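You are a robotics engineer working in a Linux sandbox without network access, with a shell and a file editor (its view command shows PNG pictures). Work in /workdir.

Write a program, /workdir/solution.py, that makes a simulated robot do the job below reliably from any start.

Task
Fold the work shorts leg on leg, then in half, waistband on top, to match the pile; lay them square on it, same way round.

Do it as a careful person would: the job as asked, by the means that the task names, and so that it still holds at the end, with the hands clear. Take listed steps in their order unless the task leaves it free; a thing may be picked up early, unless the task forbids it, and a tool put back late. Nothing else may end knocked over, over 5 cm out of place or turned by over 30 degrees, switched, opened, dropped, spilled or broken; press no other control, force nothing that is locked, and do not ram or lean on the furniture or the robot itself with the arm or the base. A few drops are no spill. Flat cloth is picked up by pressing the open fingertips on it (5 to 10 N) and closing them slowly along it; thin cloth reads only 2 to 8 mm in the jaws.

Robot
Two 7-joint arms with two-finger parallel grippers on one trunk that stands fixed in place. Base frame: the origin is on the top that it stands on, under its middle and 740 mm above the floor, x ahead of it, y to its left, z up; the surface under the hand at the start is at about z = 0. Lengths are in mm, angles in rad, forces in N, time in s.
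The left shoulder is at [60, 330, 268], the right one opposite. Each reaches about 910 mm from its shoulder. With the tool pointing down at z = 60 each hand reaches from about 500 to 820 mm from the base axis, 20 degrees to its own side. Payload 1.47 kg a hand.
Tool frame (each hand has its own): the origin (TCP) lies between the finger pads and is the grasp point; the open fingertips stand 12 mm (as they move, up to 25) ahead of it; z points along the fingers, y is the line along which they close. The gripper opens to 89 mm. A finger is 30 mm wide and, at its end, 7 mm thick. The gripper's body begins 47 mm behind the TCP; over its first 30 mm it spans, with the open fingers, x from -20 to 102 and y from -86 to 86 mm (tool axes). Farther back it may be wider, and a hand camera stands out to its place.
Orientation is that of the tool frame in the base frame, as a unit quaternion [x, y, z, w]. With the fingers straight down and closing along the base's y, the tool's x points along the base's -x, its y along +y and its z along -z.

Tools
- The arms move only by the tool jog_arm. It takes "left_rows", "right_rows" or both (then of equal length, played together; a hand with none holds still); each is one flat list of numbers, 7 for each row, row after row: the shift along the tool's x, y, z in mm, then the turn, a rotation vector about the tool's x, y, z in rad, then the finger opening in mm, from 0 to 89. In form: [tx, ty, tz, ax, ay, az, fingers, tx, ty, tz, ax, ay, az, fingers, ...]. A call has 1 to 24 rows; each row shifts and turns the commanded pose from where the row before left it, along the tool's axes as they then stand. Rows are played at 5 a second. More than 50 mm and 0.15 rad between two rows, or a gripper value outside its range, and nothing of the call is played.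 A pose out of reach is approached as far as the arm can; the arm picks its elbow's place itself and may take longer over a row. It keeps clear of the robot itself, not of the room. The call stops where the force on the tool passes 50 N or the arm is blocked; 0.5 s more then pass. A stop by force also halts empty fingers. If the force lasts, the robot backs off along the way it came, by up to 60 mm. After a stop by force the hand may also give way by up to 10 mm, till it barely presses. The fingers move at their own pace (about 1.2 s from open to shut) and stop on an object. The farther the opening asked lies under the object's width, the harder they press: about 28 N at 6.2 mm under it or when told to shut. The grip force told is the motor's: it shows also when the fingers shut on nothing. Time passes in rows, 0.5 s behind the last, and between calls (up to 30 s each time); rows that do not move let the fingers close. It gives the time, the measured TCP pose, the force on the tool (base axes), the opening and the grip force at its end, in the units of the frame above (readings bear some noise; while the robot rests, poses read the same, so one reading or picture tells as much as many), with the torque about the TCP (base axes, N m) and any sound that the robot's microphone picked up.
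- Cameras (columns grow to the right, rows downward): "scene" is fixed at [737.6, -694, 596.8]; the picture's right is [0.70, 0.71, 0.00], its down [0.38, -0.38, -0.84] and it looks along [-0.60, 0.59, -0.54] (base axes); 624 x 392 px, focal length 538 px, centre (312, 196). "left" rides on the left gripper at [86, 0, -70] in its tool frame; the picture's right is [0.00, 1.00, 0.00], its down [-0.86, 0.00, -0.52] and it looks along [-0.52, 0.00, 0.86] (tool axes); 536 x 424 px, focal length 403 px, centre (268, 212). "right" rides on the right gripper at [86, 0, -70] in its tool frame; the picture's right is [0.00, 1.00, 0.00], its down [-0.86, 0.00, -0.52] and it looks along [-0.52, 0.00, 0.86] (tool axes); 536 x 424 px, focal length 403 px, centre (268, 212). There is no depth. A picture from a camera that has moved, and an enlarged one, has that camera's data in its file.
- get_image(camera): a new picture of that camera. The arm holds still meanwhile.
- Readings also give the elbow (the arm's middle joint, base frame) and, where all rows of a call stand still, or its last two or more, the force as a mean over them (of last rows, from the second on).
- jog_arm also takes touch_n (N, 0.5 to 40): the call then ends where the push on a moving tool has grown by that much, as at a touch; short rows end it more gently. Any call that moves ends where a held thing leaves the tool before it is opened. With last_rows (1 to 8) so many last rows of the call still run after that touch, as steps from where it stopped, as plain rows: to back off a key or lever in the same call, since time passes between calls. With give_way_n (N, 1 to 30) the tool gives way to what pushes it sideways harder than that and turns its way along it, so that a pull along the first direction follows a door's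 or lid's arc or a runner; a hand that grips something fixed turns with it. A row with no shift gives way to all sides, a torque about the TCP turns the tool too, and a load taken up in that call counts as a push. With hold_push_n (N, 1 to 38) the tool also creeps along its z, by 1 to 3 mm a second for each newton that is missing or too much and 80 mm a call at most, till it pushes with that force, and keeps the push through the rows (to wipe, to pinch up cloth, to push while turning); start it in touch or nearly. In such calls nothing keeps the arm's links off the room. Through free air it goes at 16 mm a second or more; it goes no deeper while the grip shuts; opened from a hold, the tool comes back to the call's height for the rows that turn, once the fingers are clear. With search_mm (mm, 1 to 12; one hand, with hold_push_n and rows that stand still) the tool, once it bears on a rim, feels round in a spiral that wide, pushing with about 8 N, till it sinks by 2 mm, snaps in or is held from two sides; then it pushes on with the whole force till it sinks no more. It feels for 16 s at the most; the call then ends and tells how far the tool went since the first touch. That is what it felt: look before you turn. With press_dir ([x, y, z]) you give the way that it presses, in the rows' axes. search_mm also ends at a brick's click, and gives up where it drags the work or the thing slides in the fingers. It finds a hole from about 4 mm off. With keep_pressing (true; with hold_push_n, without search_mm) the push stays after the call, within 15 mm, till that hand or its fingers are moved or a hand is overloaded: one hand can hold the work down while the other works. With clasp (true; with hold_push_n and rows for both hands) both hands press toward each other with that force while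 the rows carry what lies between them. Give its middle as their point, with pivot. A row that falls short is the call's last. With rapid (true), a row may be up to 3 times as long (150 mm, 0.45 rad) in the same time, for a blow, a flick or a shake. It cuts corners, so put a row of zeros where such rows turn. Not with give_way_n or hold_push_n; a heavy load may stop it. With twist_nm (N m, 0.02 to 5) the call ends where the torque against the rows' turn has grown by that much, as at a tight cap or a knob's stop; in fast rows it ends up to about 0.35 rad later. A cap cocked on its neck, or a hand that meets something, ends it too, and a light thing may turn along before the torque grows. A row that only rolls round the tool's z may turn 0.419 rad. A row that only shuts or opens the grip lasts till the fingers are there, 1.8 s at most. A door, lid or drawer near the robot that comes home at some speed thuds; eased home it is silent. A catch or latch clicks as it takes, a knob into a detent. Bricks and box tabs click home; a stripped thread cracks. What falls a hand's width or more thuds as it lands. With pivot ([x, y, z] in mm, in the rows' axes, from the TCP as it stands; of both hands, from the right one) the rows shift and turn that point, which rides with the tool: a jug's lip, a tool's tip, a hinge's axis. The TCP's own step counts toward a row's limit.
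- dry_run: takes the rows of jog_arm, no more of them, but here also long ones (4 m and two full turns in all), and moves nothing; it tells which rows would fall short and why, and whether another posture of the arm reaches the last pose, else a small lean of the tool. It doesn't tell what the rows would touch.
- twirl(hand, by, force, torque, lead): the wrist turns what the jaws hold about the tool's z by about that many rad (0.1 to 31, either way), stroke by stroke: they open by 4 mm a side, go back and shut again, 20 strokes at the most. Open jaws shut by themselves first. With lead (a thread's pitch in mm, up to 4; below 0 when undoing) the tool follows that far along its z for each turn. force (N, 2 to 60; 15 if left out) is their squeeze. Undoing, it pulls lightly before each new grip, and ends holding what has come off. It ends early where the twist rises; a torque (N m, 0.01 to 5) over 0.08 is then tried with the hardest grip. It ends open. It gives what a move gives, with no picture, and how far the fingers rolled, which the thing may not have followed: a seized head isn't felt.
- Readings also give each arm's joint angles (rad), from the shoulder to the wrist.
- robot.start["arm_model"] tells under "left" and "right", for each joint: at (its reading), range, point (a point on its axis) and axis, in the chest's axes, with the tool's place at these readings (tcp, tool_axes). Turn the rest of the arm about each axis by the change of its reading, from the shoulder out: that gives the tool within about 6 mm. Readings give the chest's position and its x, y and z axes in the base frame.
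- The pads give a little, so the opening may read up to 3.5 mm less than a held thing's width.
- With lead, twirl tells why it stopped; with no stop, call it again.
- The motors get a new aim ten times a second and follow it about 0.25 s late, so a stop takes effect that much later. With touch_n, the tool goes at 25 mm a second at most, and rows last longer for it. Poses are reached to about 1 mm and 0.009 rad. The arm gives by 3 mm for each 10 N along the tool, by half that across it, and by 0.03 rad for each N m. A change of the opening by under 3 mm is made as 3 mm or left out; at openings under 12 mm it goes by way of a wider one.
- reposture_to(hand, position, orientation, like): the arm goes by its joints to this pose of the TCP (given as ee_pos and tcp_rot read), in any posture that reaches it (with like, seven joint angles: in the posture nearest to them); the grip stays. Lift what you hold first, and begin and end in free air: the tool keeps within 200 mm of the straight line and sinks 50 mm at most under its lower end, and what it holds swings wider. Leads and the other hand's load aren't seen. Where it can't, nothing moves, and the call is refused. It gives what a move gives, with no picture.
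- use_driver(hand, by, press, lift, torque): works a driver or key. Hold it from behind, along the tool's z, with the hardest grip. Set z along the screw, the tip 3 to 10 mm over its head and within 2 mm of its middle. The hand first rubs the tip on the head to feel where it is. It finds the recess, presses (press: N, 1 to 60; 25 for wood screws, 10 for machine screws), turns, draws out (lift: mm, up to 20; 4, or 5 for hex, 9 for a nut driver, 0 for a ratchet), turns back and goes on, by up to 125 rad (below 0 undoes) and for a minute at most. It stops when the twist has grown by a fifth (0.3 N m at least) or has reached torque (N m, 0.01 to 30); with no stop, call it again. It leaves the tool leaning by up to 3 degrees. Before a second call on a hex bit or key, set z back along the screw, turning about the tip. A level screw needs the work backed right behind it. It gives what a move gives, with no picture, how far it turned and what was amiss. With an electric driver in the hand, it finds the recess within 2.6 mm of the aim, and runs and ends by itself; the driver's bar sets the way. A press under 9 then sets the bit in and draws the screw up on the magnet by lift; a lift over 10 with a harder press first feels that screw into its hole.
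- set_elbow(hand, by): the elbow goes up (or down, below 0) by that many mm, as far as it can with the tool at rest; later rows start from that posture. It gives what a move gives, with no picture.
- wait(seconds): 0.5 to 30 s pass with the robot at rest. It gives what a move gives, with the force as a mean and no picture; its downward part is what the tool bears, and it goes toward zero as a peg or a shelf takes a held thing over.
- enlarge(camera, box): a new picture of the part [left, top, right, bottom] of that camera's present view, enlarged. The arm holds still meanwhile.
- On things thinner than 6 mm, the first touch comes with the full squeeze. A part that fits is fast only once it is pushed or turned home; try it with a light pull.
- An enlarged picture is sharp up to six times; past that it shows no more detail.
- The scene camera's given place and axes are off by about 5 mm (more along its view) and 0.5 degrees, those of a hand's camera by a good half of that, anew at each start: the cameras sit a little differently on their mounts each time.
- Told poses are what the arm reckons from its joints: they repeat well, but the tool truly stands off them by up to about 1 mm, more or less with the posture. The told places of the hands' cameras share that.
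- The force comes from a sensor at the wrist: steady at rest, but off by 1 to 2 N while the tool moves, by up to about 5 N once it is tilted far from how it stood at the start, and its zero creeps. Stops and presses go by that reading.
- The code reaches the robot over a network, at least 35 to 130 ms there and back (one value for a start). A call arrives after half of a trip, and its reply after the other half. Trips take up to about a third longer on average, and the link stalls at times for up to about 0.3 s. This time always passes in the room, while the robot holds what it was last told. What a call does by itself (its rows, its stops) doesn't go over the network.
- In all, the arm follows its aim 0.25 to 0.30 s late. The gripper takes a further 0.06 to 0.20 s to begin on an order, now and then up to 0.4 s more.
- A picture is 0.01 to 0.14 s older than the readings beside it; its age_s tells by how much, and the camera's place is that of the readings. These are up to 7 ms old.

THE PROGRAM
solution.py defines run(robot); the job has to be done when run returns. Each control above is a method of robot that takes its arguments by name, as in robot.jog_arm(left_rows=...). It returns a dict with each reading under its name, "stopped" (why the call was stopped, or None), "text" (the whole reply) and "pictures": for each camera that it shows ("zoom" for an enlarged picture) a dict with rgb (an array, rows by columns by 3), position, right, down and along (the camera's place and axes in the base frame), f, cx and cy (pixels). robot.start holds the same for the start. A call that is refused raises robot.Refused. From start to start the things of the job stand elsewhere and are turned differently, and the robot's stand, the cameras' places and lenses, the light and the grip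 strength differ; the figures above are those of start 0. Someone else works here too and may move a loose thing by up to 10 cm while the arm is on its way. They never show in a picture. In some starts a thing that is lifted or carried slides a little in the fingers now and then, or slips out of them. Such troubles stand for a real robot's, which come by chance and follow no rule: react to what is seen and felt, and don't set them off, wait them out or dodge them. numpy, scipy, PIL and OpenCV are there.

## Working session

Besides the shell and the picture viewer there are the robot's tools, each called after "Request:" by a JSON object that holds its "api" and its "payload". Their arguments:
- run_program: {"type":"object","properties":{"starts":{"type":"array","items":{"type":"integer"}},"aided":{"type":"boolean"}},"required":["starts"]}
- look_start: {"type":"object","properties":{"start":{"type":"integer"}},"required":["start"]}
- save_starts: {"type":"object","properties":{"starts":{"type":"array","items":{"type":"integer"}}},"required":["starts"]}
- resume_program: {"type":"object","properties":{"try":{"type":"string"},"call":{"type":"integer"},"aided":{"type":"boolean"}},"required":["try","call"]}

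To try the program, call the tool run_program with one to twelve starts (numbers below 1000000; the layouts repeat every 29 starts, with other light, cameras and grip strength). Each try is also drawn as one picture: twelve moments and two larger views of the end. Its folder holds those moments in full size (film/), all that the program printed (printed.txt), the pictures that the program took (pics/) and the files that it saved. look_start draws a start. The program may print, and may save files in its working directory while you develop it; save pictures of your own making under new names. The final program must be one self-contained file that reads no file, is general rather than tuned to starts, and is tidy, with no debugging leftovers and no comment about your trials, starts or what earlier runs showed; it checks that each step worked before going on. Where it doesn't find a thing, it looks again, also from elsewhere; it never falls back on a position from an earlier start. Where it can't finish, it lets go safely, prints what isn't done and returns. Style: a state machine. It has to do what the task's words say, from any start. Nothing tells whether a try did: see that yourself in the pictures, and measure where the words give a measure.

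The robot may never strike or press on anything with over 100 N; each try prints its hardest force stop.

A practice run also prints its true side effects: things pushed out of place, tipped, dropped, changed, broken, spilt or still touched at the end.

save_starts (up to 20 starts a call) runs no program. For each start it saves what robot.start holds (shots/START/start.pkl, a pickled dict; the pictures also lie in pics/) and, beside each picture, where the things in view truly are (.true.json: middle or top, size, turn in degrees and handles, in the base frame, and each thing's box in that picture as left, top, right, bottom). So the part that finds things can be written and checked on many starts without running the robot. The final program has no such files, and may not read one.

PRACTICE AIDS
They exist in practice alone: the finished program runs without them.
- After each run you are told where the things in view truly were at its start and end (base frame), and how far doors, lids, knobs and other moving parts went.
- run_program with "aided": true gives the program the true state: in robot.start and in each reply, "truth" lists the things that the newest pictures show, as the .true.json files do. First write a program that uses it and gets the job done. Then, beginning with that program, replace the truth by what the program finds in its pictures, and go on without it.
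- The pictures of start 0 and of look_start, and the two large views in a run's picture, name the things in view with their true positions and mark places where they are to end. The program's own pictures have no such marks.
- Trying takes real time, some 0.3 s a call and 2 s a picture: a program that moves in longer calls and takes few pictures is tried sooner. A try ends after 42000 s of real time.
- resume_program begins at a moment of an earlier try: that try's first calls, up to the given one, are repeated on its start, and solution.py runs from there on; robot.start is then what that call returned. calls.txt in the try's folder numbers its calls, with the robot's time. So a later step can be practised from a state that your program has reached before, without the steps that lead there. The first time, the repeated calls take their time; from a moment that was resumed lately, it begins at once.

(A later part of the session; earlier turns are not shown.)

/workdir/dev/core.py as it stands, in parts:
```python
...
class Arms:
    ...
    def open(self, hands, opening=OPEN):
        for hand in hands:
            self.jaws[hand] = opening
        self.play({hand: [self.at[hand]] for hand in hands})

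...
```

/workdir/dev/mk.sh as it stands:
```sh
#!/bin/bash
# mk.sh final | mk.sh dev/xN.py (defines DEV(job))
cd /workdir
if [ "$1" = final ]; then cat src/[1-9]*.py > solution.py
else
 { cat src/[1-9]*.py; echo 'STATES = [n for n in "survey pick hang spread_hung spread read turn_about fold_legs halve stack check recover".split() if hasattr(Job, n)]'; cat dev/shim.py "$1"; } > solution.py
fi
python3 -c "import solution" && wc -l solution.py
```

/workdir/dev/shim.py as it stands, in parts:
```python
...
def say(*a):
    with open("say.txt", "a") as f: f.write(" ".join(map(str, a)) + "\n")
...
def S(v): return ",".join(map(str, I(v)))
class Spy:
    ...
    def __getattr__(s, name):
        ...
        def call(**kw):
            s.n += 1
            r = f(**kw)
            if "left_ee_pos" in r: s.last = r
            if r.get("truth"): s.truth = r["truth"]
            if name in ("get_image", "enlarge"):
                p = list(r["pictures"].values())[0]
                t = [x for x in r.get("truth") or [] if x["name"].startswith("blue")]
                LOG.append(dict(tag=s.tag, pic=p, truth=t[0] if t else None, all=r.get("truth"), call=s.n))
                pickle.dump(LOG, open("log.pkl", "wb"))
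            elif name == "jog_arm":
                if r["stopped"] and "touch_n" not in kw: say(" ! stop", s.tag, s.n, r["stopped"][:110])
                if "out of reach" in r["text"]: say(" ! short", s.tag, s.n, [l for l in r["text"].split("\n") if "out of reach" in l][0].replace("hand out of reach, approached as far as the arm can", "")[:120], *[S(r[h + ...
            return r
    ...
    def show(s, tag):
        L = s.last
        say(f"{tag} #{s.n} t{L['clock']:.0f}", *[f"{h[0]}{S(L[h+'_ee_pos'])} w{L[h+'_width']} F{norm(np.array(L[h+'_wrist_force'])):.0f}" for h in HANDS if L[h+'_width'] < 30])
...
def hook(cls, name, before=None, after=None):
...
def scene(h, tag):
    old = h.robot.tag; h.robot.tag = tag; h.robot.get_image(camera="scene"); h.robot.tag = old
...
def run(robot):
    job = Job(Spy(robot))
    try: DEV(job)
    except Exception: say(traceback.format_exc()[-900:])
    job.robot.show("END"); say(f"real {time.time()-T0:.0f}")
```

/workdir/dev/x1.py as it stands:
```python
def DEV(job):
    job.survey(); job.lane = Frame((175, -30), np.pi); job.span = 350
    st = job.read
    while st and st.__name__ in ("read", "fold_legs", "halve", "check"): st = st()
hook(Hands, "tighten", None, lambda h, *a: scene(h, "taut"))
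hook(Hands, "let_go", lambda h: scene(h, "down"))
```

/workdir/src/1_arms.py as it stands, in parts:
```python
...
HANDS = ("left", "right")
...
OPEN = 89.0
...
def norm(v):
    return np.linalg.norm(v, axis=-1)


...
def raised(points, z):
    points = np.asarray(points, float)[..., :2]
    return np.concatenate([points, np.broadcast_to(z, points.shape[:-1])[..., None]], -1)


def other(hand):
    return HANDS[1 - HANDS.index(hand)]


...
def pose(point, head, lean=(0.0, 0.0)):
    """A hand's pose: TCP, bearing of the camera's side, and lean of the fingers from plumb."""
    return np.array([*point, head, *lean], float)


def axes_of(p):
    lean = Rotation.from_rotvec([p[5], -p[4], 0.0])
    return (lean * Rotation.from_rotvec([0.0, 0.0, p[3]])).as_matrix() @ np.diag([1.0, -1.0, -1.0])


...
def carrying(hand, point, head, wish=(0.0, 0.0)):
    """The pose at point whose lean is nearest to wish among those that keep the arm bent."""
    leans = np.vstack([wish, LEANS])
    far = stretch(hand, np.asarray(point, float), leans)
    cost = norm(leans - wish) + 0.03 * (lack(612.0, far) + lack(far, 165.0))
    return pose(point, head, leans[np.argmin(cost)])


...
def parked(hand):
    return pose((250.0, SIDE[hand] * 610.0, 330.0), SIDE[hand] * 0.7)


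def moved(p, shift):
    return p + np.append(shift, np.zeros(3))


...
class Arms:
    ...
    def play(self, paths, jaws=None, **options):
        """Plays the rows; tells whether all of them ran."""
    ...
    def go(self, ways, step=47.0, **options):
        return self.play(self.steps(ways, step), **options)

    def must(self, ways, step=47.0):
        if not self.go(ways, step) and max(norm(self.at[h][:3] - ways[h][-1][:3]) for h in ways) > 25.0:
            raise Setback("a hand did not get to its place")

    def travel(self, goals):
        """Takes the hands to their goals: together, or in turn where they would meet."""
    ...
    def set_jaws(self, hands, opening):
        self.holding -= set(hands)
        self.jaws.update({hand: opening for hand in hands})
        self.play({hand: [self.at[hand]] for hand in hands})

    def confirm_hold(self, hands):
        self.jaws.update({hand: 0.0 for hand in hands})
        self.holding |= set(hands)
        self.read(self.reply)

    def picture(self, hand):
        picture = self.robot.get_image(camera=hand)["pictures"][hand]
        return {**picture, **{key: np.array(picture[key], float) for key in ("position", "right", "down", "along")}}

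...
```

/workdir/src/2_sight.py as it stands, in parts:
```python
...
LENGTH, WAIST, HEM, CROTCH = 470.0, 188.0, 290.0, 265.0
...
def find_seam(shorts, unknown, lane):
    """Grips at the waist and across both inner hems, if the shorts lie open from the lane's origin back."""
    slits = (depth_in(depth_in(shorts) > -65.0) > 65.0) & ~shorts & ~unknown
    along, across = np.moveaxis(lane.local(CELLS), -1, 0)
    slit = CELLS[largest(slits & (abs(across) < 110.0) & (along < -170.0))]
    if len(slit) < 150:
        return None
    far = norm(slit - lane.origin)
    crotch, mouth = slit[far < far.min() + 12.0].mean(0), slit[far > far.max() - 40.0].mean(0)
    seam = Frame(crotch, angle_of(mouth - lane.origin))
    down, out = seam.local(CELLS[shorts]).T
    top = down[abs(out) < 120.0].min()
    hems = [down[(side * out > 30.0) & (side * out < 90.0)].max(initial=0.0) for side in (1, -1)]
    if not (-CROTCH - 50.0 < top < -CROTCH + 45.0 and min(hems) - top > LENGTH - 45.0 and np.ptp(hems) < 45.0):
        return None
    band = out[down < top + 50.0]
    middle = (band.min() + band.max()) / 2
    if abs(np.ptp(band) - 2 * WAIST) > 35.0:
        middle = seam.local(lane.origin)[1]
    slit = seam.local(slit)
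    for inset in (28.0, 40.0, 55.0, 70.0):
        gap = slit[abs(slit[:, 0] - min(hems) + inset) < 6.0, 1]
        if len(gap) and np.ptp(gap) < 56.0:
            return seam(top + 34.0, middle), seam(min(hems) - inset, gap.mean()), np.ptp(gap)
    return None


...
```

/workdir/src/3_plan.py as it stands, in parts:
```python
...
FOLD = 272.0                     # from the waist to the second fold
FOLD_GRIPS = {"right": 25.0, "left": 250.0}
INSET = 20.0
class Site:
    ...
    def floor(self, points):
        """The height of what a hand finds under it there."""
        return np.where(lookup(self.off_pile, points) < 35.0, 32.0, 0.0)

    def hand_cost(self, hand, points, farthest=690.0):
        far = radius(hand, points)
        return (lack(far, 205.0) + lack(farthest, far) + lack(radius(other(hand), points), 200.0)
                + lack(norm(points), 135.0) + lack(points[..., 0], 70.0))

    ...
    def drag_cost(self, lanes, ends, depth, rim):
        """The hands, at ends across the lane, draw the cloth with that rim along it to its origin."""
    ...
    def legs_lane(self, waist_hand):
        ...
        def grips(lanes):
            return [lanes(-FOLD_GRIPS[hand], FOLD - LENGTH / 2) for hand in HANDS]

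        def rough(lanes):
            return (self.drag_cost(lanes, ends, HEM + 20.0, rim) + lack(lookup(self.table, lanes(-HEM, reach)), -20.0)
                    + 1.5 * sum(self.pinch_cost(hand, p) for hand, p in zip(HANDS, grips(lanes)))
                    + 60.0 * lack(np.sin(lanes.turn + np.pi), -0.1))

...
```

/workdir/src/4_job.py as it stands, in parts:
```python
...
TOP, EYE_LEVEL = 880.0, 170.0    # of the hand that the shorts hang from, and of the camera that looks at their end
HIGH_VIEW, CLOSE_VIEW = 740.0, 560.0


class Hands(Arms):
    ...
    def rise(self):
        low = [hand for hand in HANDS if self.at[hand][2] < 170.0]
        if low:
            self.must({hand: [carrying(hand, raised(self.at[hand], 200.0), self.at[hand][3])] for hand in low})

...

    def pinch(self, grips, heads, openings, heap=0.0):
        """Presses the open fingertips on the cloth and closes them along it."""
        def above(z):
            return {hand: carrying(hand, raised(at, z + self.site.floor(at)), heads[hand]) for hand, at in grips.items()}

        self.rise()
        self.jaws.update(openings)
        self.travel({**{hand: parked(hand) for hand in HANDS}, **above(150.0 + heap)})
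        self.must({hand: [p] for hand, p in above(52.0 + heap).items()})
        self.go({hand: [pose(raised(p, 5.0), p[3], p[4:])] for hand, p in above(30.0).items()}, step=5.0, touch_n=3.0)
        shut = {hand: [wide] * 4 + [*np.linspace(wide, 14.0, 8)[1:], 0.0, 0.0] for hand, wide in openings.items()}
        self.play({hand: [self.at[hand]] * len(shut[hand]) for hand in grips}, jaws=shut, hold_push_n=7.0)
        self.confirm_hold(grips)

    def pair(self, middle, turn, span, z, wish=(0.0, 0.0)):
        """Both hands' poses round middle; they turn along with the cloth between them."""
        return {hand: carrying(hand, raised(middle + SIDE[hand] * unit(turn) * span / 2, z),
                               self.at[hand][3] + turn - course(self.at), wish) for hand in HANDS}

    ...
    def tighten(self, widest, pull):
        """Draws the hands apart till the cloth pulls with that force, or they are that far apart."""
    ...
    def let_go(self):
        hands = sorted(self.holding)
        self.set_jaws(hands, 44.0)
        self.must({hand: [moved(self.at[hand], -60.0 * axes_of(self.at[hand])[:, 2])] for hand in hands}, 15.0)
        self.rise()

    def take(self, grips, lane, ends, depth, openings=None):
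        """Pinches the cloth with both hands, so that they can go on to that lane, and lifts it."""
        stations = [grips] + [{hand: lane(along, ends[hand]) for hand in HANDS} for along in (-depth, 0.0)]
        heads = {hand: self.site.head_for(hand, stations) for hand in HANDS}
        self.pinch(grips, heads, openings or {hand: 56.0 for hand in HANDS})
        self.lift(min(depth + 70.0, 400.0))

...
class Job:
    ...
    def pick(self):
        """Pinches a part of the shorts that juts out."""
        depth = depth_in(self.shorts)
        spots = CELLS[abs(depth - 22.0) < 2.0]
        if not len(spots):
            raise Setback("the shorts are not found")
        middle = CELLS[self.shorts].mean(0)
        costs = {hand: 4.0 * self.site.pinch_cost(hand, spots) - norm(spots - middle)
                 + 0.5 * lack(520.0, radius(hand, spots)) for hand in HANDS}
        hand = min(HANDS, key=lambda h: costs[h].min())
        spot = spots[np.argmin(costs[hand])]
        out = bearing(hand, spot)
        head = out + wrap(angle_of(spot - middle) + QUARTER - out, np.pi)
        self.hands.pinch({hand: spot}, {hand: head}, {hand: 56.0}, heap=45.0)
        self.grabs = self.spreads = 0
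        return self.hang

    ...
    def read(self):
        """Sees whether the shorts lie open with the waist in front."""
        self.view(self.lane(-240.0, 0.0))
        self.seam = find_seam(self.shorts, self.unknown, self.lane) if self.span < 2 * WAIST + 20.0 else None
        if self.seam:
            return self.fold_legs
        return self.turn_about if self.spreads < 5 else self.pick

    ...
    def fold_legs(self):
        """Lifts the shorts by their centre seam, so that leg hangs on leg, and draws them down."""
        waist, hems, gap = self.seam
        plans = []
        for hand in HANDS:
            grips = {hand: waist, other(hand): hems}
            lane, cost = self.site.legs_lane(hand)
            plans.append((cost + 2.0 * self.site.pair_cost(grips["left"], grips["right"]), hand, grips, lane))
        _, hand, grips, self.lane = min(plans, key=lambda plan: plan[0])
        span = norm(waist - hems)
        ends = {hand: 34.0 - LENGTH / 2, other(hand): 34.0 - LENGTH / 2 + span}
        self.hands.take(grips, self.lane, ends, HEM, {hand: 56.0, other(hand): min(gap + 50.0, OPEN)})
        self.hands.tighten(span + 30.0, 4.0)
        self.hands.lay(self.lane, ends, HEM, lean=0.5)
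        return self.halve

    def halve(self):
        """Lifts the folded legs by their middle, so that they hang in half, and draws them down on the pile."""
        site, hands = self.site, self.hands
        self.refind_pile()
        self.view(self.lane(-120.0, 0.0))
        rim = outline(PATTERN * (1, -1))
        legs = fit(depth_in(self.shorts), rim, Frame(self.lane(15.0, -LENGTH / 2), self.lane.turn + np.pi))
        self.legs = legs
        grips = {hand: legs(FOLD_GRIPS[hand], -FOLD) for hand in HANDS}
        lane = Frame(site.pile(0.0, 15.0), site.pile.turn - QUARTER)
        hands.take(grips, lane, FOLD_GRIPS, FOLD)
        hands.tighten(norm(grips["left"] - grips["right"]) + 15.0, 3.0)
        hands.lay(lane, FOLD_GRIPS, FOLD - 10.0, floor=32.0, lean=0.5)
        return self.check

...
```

View /workdir/dev/a.png

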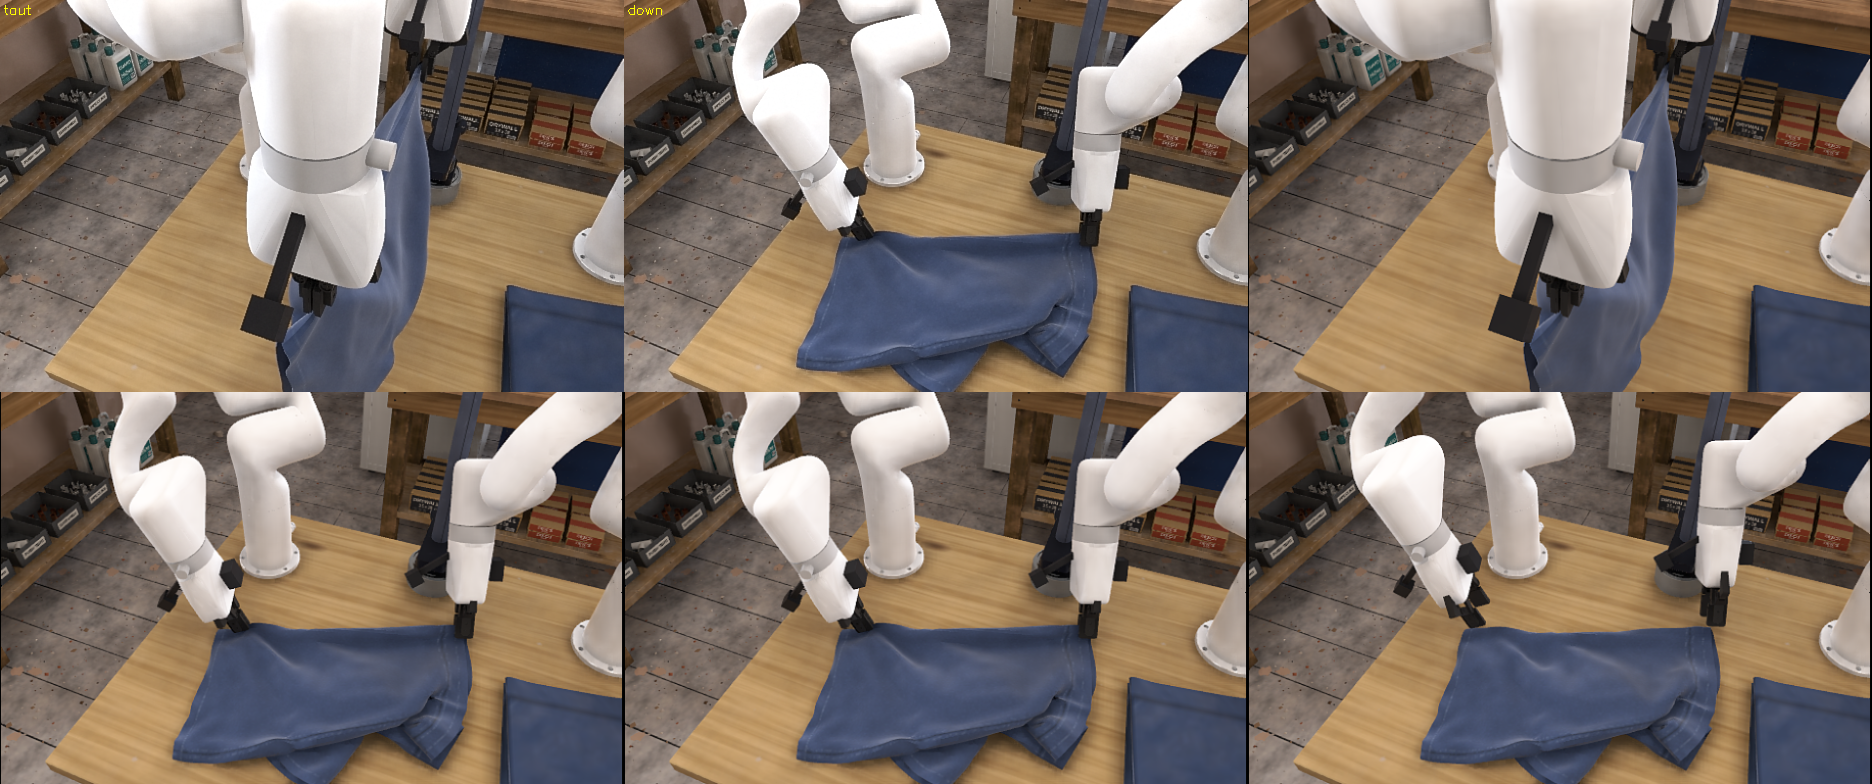

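```bash
cd /workdir; sed -n '74,86p' runs/015_start27/calls.txt; cat > dev/x2.py <<'E'
def DEV(job):
    h = job.hands; R = job.robot; R.tag = "p"
    h.jaws = {"left": 56.0, "right": 89.0}
    h.picture("right")
    h.go({"right": [pose(raised(h.at["right"], 5.0), h.at["right"][3])]}, step=5.0, touch_n=3.0)
    h.picture("right")
    for a, b in ((89, 62), (62, 40), (40, 14)):
        js = [a] * 2 + list(np.linspace(a, b, 5)[1:]) + ([0, 0] if b == 14 else [b])
        h.play({"right": [h.at["right"]] * len(js)}, jaws={"right": js}, hold_push_n=7.0)
        say(S(h.at["right"][:3]), h.reply["right_width"], h.reply["right_wrist_force"], h.reply["right_wrist_torque"])
        h.picture("right")
    h.jaws["right"] = 0.0
    h.go({"right": [moved(h.at["right"], (0, 0, 60))]}); h.picture("right"); R.show("up")
E
dev/mk.sh dev/x2.py
```

```text
74 165.7 s jog_arm
75 165.8 s get_image
76 170.8 s jog_arm
77 170.9 s get_image
78 175.8 s jog_arm
79 175.9 s get_image
80 181.9 s jog_arm
81 183.2 s jog_arm
82 185.3 s jog_arm
83 193.0 s jog_arm
84 196.9 s jog_arm
85 198.0 s wait
86 199.2 s jog_arm
1049 solution.py
```

Request:
{"api": "resume_program", "payload": {"try": "runs/015_start27", "call": 81, "aided": true}}

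```text
start 27: the program ran to its end; ended at 198 s after 11 calls; force stops 0; side effects: work shorts is still touched; picture: runs/016_start27/film.png
truly, at the start (base frame, mm): blue work shorts middle [375.0, -10.0, 27.0], its own corners (two of the hem, then the upper outer ends) [[350.0, 43.0, 2.0], [306.0, -75.0, 1.0], [326.0, -20.0, 13.0], [294.0, 27.0, 1.0]], the middle of its top edge [297.0, -129.0, 33.0], 24% lying open; folded work shorts middle [322.0, 342.0, 24.0], turned 98.0 degrees; folded work shorts middle [340.0, 341.0, 8.0], turned 95.0 degrees
truly, at the end (base frame, mm): blue work shorts middle [368.0, -41.0, 8.0], its own corners (two of the hem, then the upper outer ends) [[612.0, -277.0, 13.0], [616.0, 170.0, 2.0], [165.0, 149.0, 27.0], [156.0, -219.0, 18.0]], the middle of its top edge [120.0, -37.0, 10.0], 86% lying open; folded work shorts middle [340.0, 341.0, 8.0], turned 95.0 degrees; folded work shorts middle [320.0, 342.0, 24.0], turned 99.0 degrees
```

```bash
cd /workdir; d=$(ls -d runs/* | tail -1); echo $d; cat $d/say.txt; python3 dev/show.py 3 1 all $d
```

```text
runs/016_start27
538,-29,23 61.2 [0.3, 0.1, 8.4] [-0.2, 0.05, 0.01]
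538,-29,27 38.2 [0.6, 0.9, 6.5] [-0.08, 0.02, 0.01]
538,-28,30 2.7 [-0.1, 1.1, 8.9] [0.01, 0.1, -0.02]
up #11 t198 r537,-30,84 w2.0 F1
END #11 t198 r537,-30,84 w2.0 F1
real 122
```

View /workdir/dev/a.png

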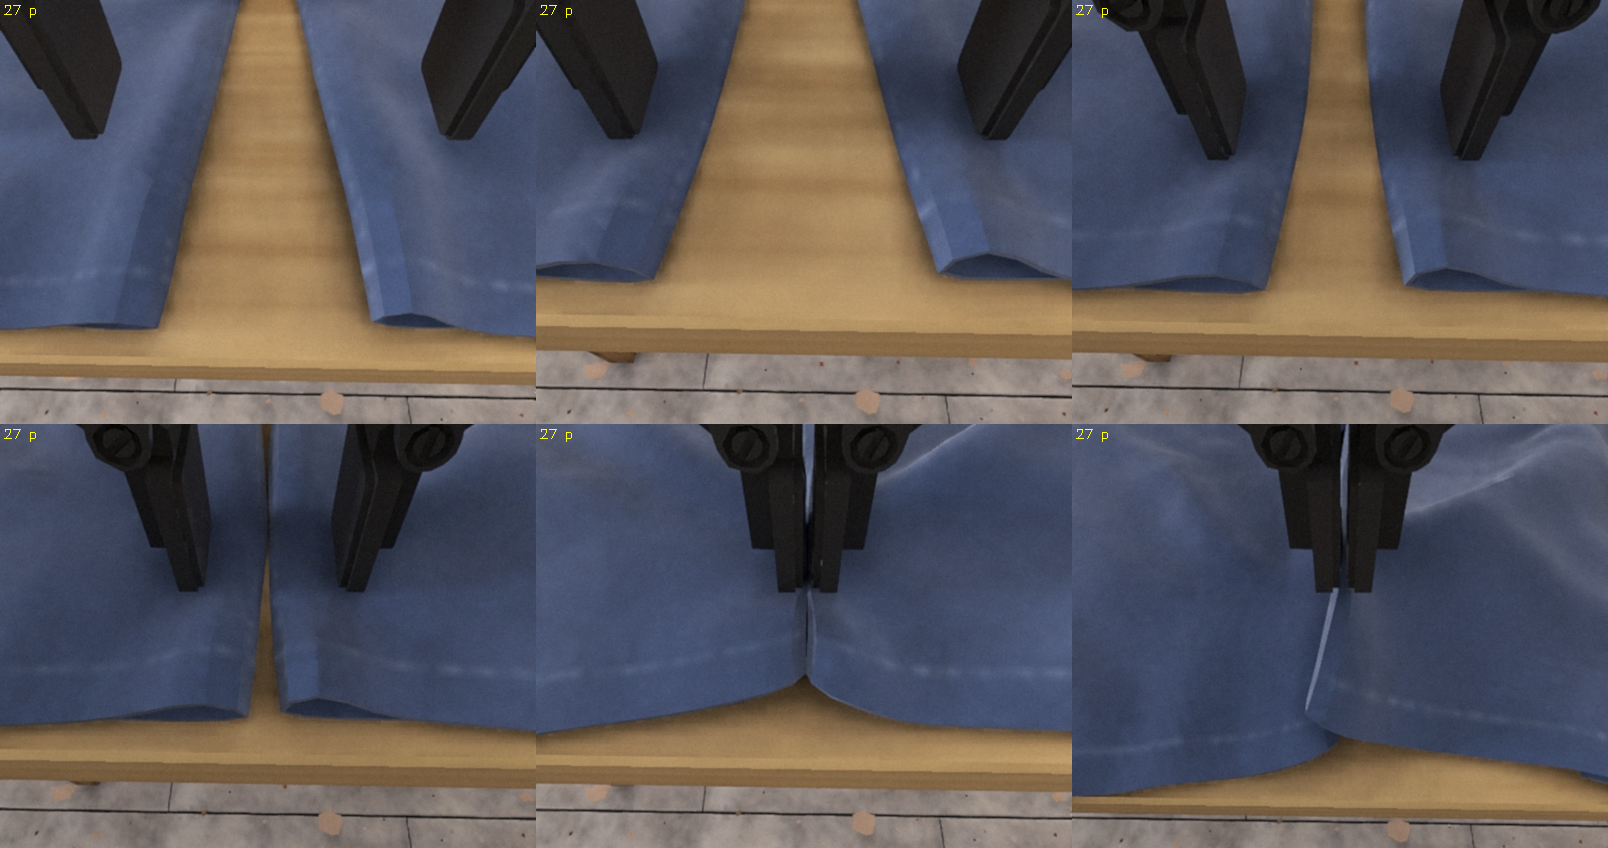

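```bash
cd /workdir; python3 - <<'E'
p='src/4_job.py'; s=open(p).read()
i=s.index('    def pinch(self'); j=s.index('    def pair(self')
s=s[:i]+'''    def sweep(self, strokes):
        """Presses the fingertips on the cloth and closes them along it, from one opening to another."""
        self.go({hand: [pose(raised(self.at[hand], 5.0), self.at[hand][3], self.at[hand][4:])] for hand in strokes},
                step=5.0, touch_n=3.0)
        jaws = {hand: [wide] * 4 + [*np.linspace(wide, max(narrow, 14.0), 8)[1:], narrow, narrow]
                for hand, (wide, narrow) in strokes.items()}
        self.play({hand: [self.at[hand]] * len(jaws[hand]) for hand in strokes}, jaws=jaws, hold_push_n=7.0)
        self.jaws.update({hand: narrow for hand, (_, narrow) in strokes.items()})

    def pinch(self, grips, heads, gaps, heap=0.0):
        """Pinches up the cloth; where a hand stands over a gap in it, that is drawn shut first."""
        def above(z, hands=grips):
            return {hand: [carrying(hand, raised(grips[hand], z + self.site.floor(grips[hand])), heads[hand])]
                    for hand in hands}

        self.rise()
        self.jaws.update({hand: OPEN if hand in gaps else PINCH for hand in grips})
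        self.travel({hand: above(150.0 + heap)[hand][0] if hand in grips else parked(hand) for hand in HANDS})
        self.must(above(52.0 + heap))
        for hand, gap in gaps.items():
            self.sweep({hand: (OPEN, OPEN - gap)})
            self.must(above(48.0, [hand]))
            self.set_jaws([hand], PINCH + 14.0)
        self.sweep({hand: (self.jaws[hand], 0.0) for hand in grips})
        self.confirm_hold(grips)

'''+s[j:]
s=s.replace('''HIGH_VIEW, CLOSE_VIEW = 740.0, 560.0
''','''HIGH_VIEW, CLOSE_VIEW = 740.0, 560.0
PINCH = 56.0
''')
s=s.replace("def take(self, grips, lane, ends, depth, openings=None):","def take(self, grips, lane, ends, depth, gaps=None):")
s=s.replace("self.pinch(grips, heads, openings or {hand: 56.0 for hand in HANDS})","self.pinch(grips, heads, gaps or {})")
s=s.replace("{hand: head}, {hand: 56.0}, heap=45.0","{hand: head}, {}, heap=45.0")
s=s.replace("{hand: 56.0, other(hand): min(gap + 50.0, OPEN)})","{other(hand): gap})")
s=s.replace('''        self.must({hand: [moved(self.at[hand], -60.0 * axes_of(self.at[hand])[:, 2])] for hand in hands}, 15.0)
''','''        self.go({hand: [moved(self.at[hand], (0.0, 0.0, 15.0) - 25.0 * axes_of(self.at[hand])[:, 2])] for hand in hands}, 15.0)
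''')
s=s.replace("lean=0.5)","lean=0.4)")
open(p,'w').write(s)
p='src/3_plan.py'; s=open(p).read()
s=s.replace('''            return (self.drag_cost(lanes, ends, HEM + 20.0, rim)''','''            return (self.drag_cost(lanes, ends, HEM + 20.0, rim)
                    + sum(self.hand_cost(hand, lanes(35.0, ends[hand]), 760.0) for hand in HANDS)
                   ''')
open(p,'w').write(s)
E
dev/mk.sh dev/x1.py
```

```text
1057 solution.py
```

Request:
{"api": "resume_program", "payload": {"try": "runs/012_start27", "call": 68, "aided": true}}

```text
start 27: the program ran to its end; ended at 277 s after 55 calls; force stops 0; side effects: none; picture: runs/017_start27/film.png
truly, at the start (base frame, mm): blue work shorts middle [375.0, -10.0, 27.0], its own corners (two of the hem, then the upper outer ends) [[350.0, 43.0, 2.0], [306.0, -75.0, 1.0], [326.0, -20.0, 13.0], [294.0, 27.0, 1.0]], the middle of its top edge [297.0, -129.0, 33.0], 24% lying open; folded work shorts middle [322.0, 342.0, 24.0], turned 98.0 degrees; folded work shorts middle [340.0, 341.0, 8.0], turned 95.0 degrees
truly, at the end (base frame, mm): blue work shorts middle [320.0, 281.0, 45.0], its own corners (two of the hem, then the upper outer ends) [[229.0, 246.0, 33.0], [280.0, 453.0, 35.0], [177.0, 350.0, 74.0], [178.0, 192.0, 28.0]], the middle of its top edge [172.0, 216.0, 65.0], 35% lying open; folded work shorts middle [320.0, 342.0, 24.0], turned 99.0 degrees
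```

```bash
cd /workdir; d=$(ls -d runs/* | tail -1); echo $d; cat $d/say.txt; python3 dev/show.py 3 0.9 taut,down,halve,check $d
```

```text
runs/017_start27
SURVEY #0 t156
READ #5 t163
  seen 0.89 Oa597,-308,15 Ob601,212,2 Wb152,153,28 Wa145,-220,18 N120,-37,8
FOLD_LEGS #11 t175
  pinch l160,-34 N:40 Wa:186 r537,-30 Ob:250 Oa:284
 ! stop fold_legs 16 stopped in row 1 (right hand): the held thing left the tool; the commanded pose is now the measured one
  shut #19 t202 l160,-36,28 w8.6 F8 r536,-31,28 w3.9 F7
  taut 404 T2.4
  lay 240,-220 200
  laid #28 t219 l167,-17,34 w2.7 F3 r305,-398,34 w3.9 F3
HALVE #31 t224
  seen 0.49 Oa531,-395,3 Ob554,-379,15 Wb340,17,15 Wa345,10,1 N365,-1,8
  pinch l473,-205 Ob:192 Oa:198 r256,-264 N:284 Wa:288
  shut #41 t247 l474,-207,28 w4.3 F7 r258,-264,32 w7.0 F8
  taut 239 T1.8
  lay 457,211 6
  laid #50 t264 l430,467,66 w3.5 F2 r453,229,69 w5.5 F9
CHECK #53 t270
END #55 t276
real 872
```

View /workdir/dev/a.png

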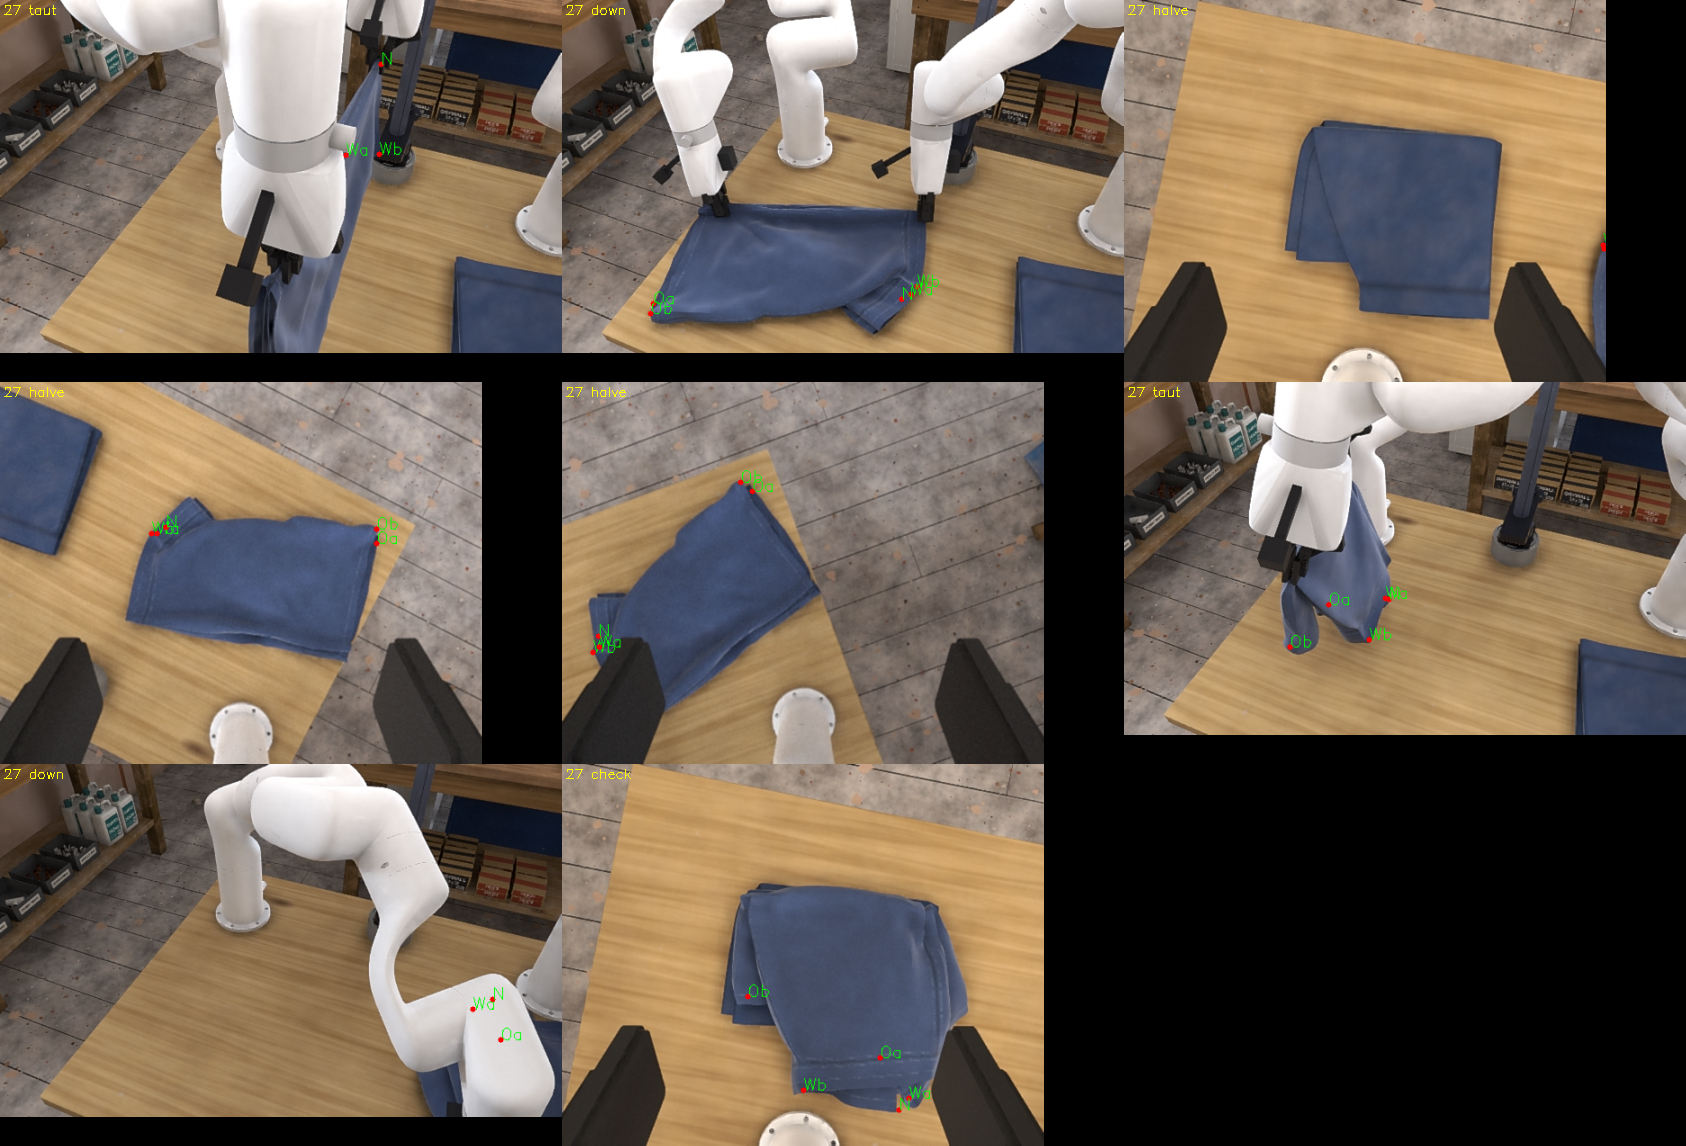

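```bash
cd /workdir; python3 - <<'E'
p='src/4_job.py'; s=open(p).read()
s=s.replace('''            self.must(above(48.0, [hand]))
            self.set_jaws([hand], PINCH + 14.0)
''','''            self.go(above(42.0, [hand]))
            self.must(above(48.0, [hand]))
            self.set_jaws([hand], opening)
''')
s=s.replace("def pinch(self, grips, heads, gaps, heap=0.0):","def pinch(self, grips, heads, opening, gaps=(), heap=0.0):")
s=s.replace("OPEN if hand in gaps else PINCH for","OPEN if hand in gaps else opening for")
s=s.replace("for hand, gap in gaps.items():","for hand, gap in dict(gaps).items():")
s=s.replace("def take(self, grips, lane, ends, depth, gaps=None):","def take(self, grips, lane, ends, depth, opening=CORNER_PINCH, gaps=()):")
s=s.replace("self.pinch(grips, heads, gaps or {})","self.pinch(grips, heads, opening, gaps)")
s=s.replace("PINCH = 56.0\n","CORNER_PINCH, DEEP_PINCH = 56.0, 74.0\n")
s=s.replace("{hand: head}, {}, heap=45.0","{hand: head}, CORNER_PINCH, heap=45.0")
s=s.replace("ends, HEM, {other(hand): gap})","ends, HEM, DEEP_PINCH, {other(hand): gap})")
s=s.replace("hands.take(grips, lane, FOLD_GRIPS, FOLD)","hands.take(grips, lane, FOLD_GRIPS, FOLD, DEEP_PINCH)")
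s=s.replace("self.hands.tighten(span + 30.0, 4.0)","self.hands.tighten(span + 15.0, 3.0)")
s=s.replace('''norm(grips["left"] - grips["right"]) + 15.0, 3.0)''','''norm(grips["left"] - grips["right"]) + 6.0, 2.0)''')
s=s.replace("34.0 - LENGTH / 2","40.0 - LENGTH / 2")
open(p,'w').write(s)
p='dev/shim.py'; s=open(p).read()
s=s.replace('''            if "left_ee_pos" in r: s.last = r
''','''            if "left_ee_pos" in r:
                for h in HANDS:
                    a, b = s.last[h + "_width"], r[h + "_width"]
                    if a < 20 and b < a - 1.3: say(f"   ~{h[0]} #{s.n} w{a}>{b} z{r[h+'_ee_pos'][2]:.0f}")
                s.last = r
''')
open(p,'w').write(s)
E
sed -i 's/seam(top + 34.0, middle)/seam(top + 40.0, middle)/' src/2_sight.py; sed -i 's/"right": 25.0, "left": 250.0/"right": 28.0, "left": 240.0/' src/3_plan.py
cat > dev/xall.py <<'E'
def DEV(job):
    job.VISITS = 5
    job.run()
hook(Hands, "let_go", lambda h: scene(h, "down"))
E
dev/mk.sh dev/xall.py
```

```text
1060 solution.py
```

Request:
{"api": "run_program", "payload": {"starts": [17,23,11,0,2,8], "aided": true}}

```text
start 17: the program ran to its end; ended at 237 s after 105 calls; force stops 0; side effects: work shorts is still touched; picture: runs/018_start17/film.png
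truly, at the start (base frame, mm): blue work shorts middle [288.0, -98.0, 27.0], its own corners (two of the hem, then the upper outer ends) [[255.0, -51.0, 2.0], [230.0, -172.0, 1.0], [241.0, -116.0, 13.0], [202.0, -75.0, 1.0]], the middle of its top edge [230.0, -228.0, 34.0], 24% lying open; folded work shorts middle [317.0, 421.0, 24.0], turned 91.0 degrees; folded work shorts middle [336.0, 423.0, 8.0], turned 88.0 degrees
truly, at the end (base frame, mm): blue work shorts middle [363.0, -28.0, 565.0], its own corners (two of the hem, then the upper outer ends) [[352.0, -31.0, 873.0], [310.0, -74.0, 314.0], [448.0, -103.0, 350.0], [422.0, 102.0, 503.0]], the middle of its top edge [348.0, 14.0, 384.0], 13% lying open
hang: the cloth left the right hand
turn_about: the cloth left the right hand
hang: the cloth left the left hand
hang: no low corner is seen
Not done: the shorts are not folded on the pile; the step 'hang' kept failing.

start 23: the program ran to its end; ended at 133 s after 93 calls; force stops 0; side effects: work shorts is still touched; picture: runs/018_start23/film.png
truly, at the start (base frame, mm): blue work shorts middle [327.0, -39.0, 27.0], its own corners (two of the hem, then the upper outer ends) [[276.0, -11.0, 2.0], [307.0, -131.0, 1.0], [292.0, -76.0, 13.0], [239.0, -56.0, 1.0]], the middle of its top edge [331.0, -181.0, 33.0], 24% lying open; folded work shorts middle [301.0, 391.0, 24.0], turned 101.0 degrees; folded work shorts middle [318.0, 389.0, 8.0], turned 98.0 degrees
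truly, at the end (base frame, mm): blue work shorts middle [384.0, -202.0, 173.0], its own corners (two of the hem, then the upper outer ends) [[231.0, -226.0, 2.0], [367.0, -230.0, 492.0], [334.0, -326.0, 140.0], [448.0, -276.0, 9.0]], the middle of its top edge [415.0, -242.0, 32.0], 16% lying open
hang: no low corner is seen
hang: no low corner is seen
hang: no low corner is seen
hang: no low corner is seen
Not done: the shorts are not folded on the pile; the step 'hang' kept failing.

start 11: the program ran to its end; ended at 103 s after 61 calls; force stops 0; side effects: work shorts is still touched; picture: runs/018_start11/film.png
truly, at the start (base frame, mm): blue work shorts middle [318.0, -52.0, 27.0], its own corners (two of the hem, then the upper outer ends) [[274.0, -16.0, 2.0], [283.0, -140.0, 1.0], [278.0, -83.0, 13.0], [230.0, -54.0, 1.0]], the middle of its top edge [297.0, -193.0, 34.0], 24% lying open; folded work shorts middle [321.0, 357.0, 24.0], turned 73.0 degrees; folded work shorts middle [331.0, 342.0, 8.0], turned 70.0 degrees
truly, at the end (base frame, mm): blue work shorts middle [372.0, -32.0, 635.0], its own corners (two of the hem, then the upper outer ends) [[290.0, -13.0, 752.0], [317.0, -72.0, 323.0], [409.0, -55.0, 440.0], [255.0, -62.0, 755.0]], the middle of its top edge [346.0, -101.0, 615.0], 9% lying open
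hang: no low corner is seen
hang: no low corner is seen
hang: no low corner is seen
hang: no low corner is seen
hang: no low corner is seen
Not done: the shorts are not folded on the pile; the step 'hang' kept failing.

start 0: the program ran to its end; ended at 240 s after 124 calls; force stops 0; side effects: work shorts is still touched; picture: runs/018_start0/film.png
truly, at the start (base frame, mm): blue work shorts middle [318.0, -344.0, 27.0], its own corners (two of the hem, then the upper outer ends) [[272.0, -307.0, 2.0], [283.0, -432.0, 1.0], [278.0, -374.0, 13.0], [229.0, -346.0, 1.0]], the middle of its top edge [298.0, -485.0, 34.0], 24% lying open; folded work shorts middle [227.0, 42.0, 24.0], turned 89.0 degrees; folded work shorts middle [247.0, 43.0, 8.0], turned 87.0 degrees
truly, at the end (base frame, mm): blue work shorts middle [367.0, -18.0, 531.0], its own corners (two of the hem, then the upper outer ends) [[378.0, -19.0, 243.0], [367.0, 14.0, 902.0], [411.0, -36.0, 484.0], [406.0, -15.0, 308.0]], the middle of its top edge [372.0, 76.0, 412.0], 11% lying open
hang: no low corner is seen
hang: no low corner is seen
turn_about: the cloth left the left hand
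hang: no low corner is seen
Not done: the shorts are not folded on the pile; the step 'hang' kept failing.

start 2: the program ran to its end; ended at 96 s after 61 calls; force stops 0; side effects: work shorts is still touched; picture: runs/018_start2/film.png
truly, at the start (base frame, mm): blue work shorts middle [241.0, -52.0, 27.0], its own corners (two of the hem, then the upper outer ends) [[227.0, 4.0, 2.0], [160.0, -101.0, 1.0], [191.0, -52.0, 13.0], [169.0, 0.0, 1.0]], the middle of its top edge [139.0, -152.0, 33.0], 24% lying open; folded work shorts middle [500.0, 425.0, 24.0], turned 46.0 degrees; folded work shorts middle [515.0, 414.0, 8.0], turned 44.0 degrees
truly, at the end (base frame, mm): blue work shorts middle [362.0, 1.0, 635.0], its own corners (two of the hem, then the upper outer ends) [[400.0, 62.0, 744.0], [407.0, 65.0, 346.0], [318.0, -20.0, 414.0], [414.0, 64.0, 675.0]], the middle of its top edge [259.0, 58.0, 579.0], 11% lying open
hang: no low corner is seen
hang: no low corner is seen
hang: no low corner is seen
hang: no low corner is seen
hang: no low corner is seen
Not done: the shorts are not folded on the pile; the step 'hang' kept failing.

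start 8: the program ran to its end; ended at 133 s after 71 calls; force stops 0; side effects: work shorts is still touched; picture: runs/018_start8/film.png
truly, at the start (base frame, mm): blue work shorts middle [309.0, -142.0, 27.0], its own corners (two of the hem, then the upper outer ends) [[283.0, -90.0, 1.0], [243.0, -208.0, 1.0], [261.0, -153.0, 13.0], [227.0, -109.0, 1.0]], the middle of its top edge [235.0, -263.0, 33.0], 24% lying open; folded work shorts middle [299.0, 250.0, 24.0], turned 82.0 degrees; folded work shorts middle [316.0, 241.0, 8.0], turned 80.0 degrees
truly, at the end (base frame, mm): blue work shorts middle [273.0, -179.0, 11.0], its own corners (two of the hem, then the upper outer ends) [[587.0, -67.0, -2.0], [173.0, -512.0, 8.0], [332.0, -107.0, 19.0], [192.0, 39.0, 23.0]], the middle of its top edge [186.0, -33.0, 23.0], 60% lying open; folded work shorts middle [316.0, 241.0, 8.0], turned 80.0 degrees; folded work shorts middle [299.0, 250.0, 24.0], turned 82.0 degrees
hang: the cloth left the left hand
turn_about: a hand did not get to its place
survey: a hand did not get to its place
survey: a hand did not get to its place
survey: a hand did not get to its place
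survey: a hand did not get to its place
Not done: the shorts are not folded on the pile; the step 'recover' kept failing.
```

```bash
cd /workdir; for s in 17 0 8 23; do echo == $s; grep -v RECOVER runs/018_start$s/say.txt | grep -v PRINT | cut -c1-170; done
```

```text
== 17
SURVEY #0 t0
PICK #6 t10
  pinch l220,60 Oa:116 Wa:136
  shut #10 t26 l223,57,32 w11.5 F8
HANG #10 t26 l223,57,32 w11.5 F8
   ~l #11 w11.5>7.8 z417
  corner 348,5,270 Wb:66 Ob:74 L503 held Oa:174 Wa:225
HANG #27 t57 l341,3,774 w6.8 F2
  corner 354,26,297 Wb:88 Ob:93 L477 held Oa:174 Wa:224
  grab #40 t76 l340,2,773 w6.8 F2 r353,33,298 w6.5 F3
   ~l #41 w6.8>5.3 z540
HANG #42 t84 r379,-187,540 w5.9 F2
  corner 285,9,236 Oa:36 Wa:177 L584 held Wb:195 Ob:221
  grab #56 t107 l283,1,236 w3.1 F1 r338,-42,816 w5.9 F2
SPREAD_HUNG #57 t113 l379,185,540 w3.1 F1 r382,-225,541 w5.6 F1
  taut 498 T0.8
SPREAD #59 t117 l378,228,541 w3.1 F1 r382,-270,542 w5.6 F1
  lay 140,340 180
  laid #64 t130 l140,589,34 w3.1 F1 r140,90,34 w5.6 F1
READ #67 t136
  seen 0.47 Oa96,604,10 Ob327,167,10 Wb250,62,12 Wa470,351,5 N392,198,2
TURN_ABOUT #73 t150
  pinch l221,540 Oa:140 Wa:313 r417,239 N:48 Ob:115
HANG #79 t178 l220,542,51 w3.1 F8
   ~l #82 w2.8>0.0 z855
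 ! stop hang 82 stopped in row 7 (left hand): the held thing left the tool; the commanded pose is now the measured one
SURVEY #85 t195
PICK #90 t202
  pinch l252,-58 Oa:23 N:59
  shut #94 t217 l252,-60,30 w5.9 F6
HANG #94 t217 l252,-60,30 w5.9 F6
  corner None held Oa:35 Wa:398
END #105 t236 l340,1,880 w5.3 F2
real 1434
== 0
SURVEY #0 t0
PICK #6 t10
  pinch r324,-466 N:32 Ob:53
  shut #10 t23 r325,-467,41 w8.1 F8
HANG #10 t23 r325,-467,41 w8.1 F8
  corner None held N:34 Wb:123
HANG #24 t43 r340,-41,712 w6.4 F3
  corner 380,66,287 Oa:83 Ob:159 L439 held N:34 Wb:123
  grab #37 t61 l378,58,287 w4.0 F1 r338,-41,710 w6.4 F3
HANG #39 t68 l379,133,540 w4.0 F2
  corner None held Oa:75 Wa:437
HANG #53 t87 l340,3,823 w4.0 F3
  corner 359,-37,236 Ob:53 Wb:89 L592 held Oa:74 Wa:438
  grab #66 t104 l341,3,827 w4.0 F3 r357,-29,237 w3.6 F1
SPREAD_HUNG #68 t110 l379,187,540 w4.0 F1 r381,-228,540 w3.6 F1
  taut 502 T0.8
SPREAD #70 t113 l378,231,541 w4.0 F2 r380,-272,539 w3.6 F1
  lay 160,-380 190
  laid #75 t126 l116,-133,67 w4.0 F1 r205,-628,66 w3.6 F1
READ #78 t130
  seen 0.68 Oa148,-105,43 Ob179,-654,2 Wb572,-492,7 Wa430,-175,1 N460,-336,2
TURN_ABOUT #84 t143
  pinch l423,-144 Wa:31 N:195 r545,-469 Wb:35 N:157
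  shut #88 t157 l424,-146,27 w6.4 F7 r546,-471,28 w10.0 F6
   ~r #90 w8.8>4.4 z520
  taut 370 T7.8
SPREAD #93 t168 l390,163,522 w6.4 F8 r389,-206,520 w4.4 F8
  lay 240,-220 240
  laid #98 t180 l80,-127,65 w6.0 F5 r401,-314,66 w4.0 F5
READ #101 t186
  seen 0.85 Oa182,223,6 Ob615,29,-51 Wb401,-355,18 Wa117,-167,32 N273,-210,9
TURN_ABOUT #107 t198
  pinch l171,214 Oa:14 Wa:384 r579,36 Ob:36 N:392
HANG #113 t221 r581,35,27 w10.0 F6
   ~r #114 w10.0>4.8 z416
  corner None held Ob:66 Wb:401
END #124 t240 r339,-42,879 w4.0 F3
real 1558
== 8
SURVEY #0 t0
PICK #6 t11
  pinch l266,26 Oa:117 Wa:140
  shut #10 t24 l268,22,33 w11.9 F8
HANG #10 t24 l268,22,33 w11.9 F8
   ~l #11 w11.9>10.5 z415
  corner 364,72,252 Ob:68 Wb:103 L543 held Oa:181 Wa:233
  grab #24 t45 l340,22,793 w10.0 F3 r364,80,252 w2.4 F2
   ~l #25 w10.0>0.0 z712
 ! stop hang 25 stopped in row 8 (left hand): the held thing left the tool; the commanded pose is now the measured one
HANG #28 t55 r369,-44,345 w2.4 F2
  corner 390,-42,287 Wa:76 N:100 L596 held Ob:39 Wb:469
  grab #40 t78 l389,-49,286 w4.1 F0 r341,-22,880 w2.4 F1
SPREAD_HUNG #42 t85 l379,210,538 w4.1 F2 r380,-210,542 w2.4 F1
  taut 506 T1.0
SPREAD #44 t89 l379,253,538 w4.1 F2 r380,-253,542 w2.4 F1
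  lay 140,-260 180
  laid #49 t100 l140,-8,34 w4.1 F1 r141,-513,35 w2.4 F4
READ #52 t105
  seen 0.6 Oa587,-67,-2 Ob173,-512,8 Wb332,-107,19 Wa192,39,23 N186,-33,23
TURN_ABOUT #56 t112
  pinch l564,-81 Oa:26 Wb:233 r151,-493 Ob:29 Wb:426
 ! short turn_about 58 left : row 4 (row 4: joint 1 at its end (1 is at the shoulder); short by 23.0 mm and 0.07 rad) 568,-58,154 149,-496,152
 ! short turn_about 59 left : row 1 (row 1: joint 1 at its end (1 is at the shoulder); short by 24.0 mm and 0.017 rad) 570,-59,143 149,-494,119
SURVEY #61 t124
 ! short survey 62 left : row 1 (row 1: joint 1 at its end (1 is at the shoulder); short by 19.0 mm and 0.0 rad) 570,-58,152 149,-495,160
SURVEY #64 t127
 ! short survey 65 left : row 1 (row 1: joint 1 at its end (1 is at the shoulder); short by 16.0 mm and 0.0 rad) 571,-57,160 149,-495,180
SURVEY #67 t130
 ! short survey 68 left : row 1 (row 1: joint 1 at its end (1 is at the shoulder); short by 37.0 mm and 0.017 rad) 570,-56,164 149,-494,180
SURVEY #70 t133
 ! short survey 71 left : row 1 (row 1: joint 1 at its end (1 is at the shoulder); short by 32.0 mm and 0.017 rad) 571,-55,168 149,-494,180
END #71 t133
real 907
== 23
SURVEY #0 t0
PICK #6 t10
  pinch l200,68 Oa:109 Wa:129
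  shut #10 t26 l201,66,31 w8.0 F7
HANG #10 t26 l201,66,31 w8.0 F7
   ~l #11 w8.0>6.6 z418
  corner None held Oa:162 Wa:194
HANG #27 t50 l341,3,790 w6.3 F3
  corner None held Oa:167 Wa:200
HANG #43 t69 l341,2,793 w6.3 F3
  corner None held Oa:165 Wa:199
HANG #59 t88 l340,3,793 w6.3 F3
  corner None held Oa:165 Wa:199
HANG #75 t106 l340,3,792 w6.3 F3
  corner 378,-101,259 Ob:42 Wb:123 L545 held Oa:165 Wa:200
  grab #91 t126 l341,3,792 w6.3 F3 r376,-93,259 w3.5 F1
END #93 t133 r380,-212,539 w3.5 F2
real 1007
```

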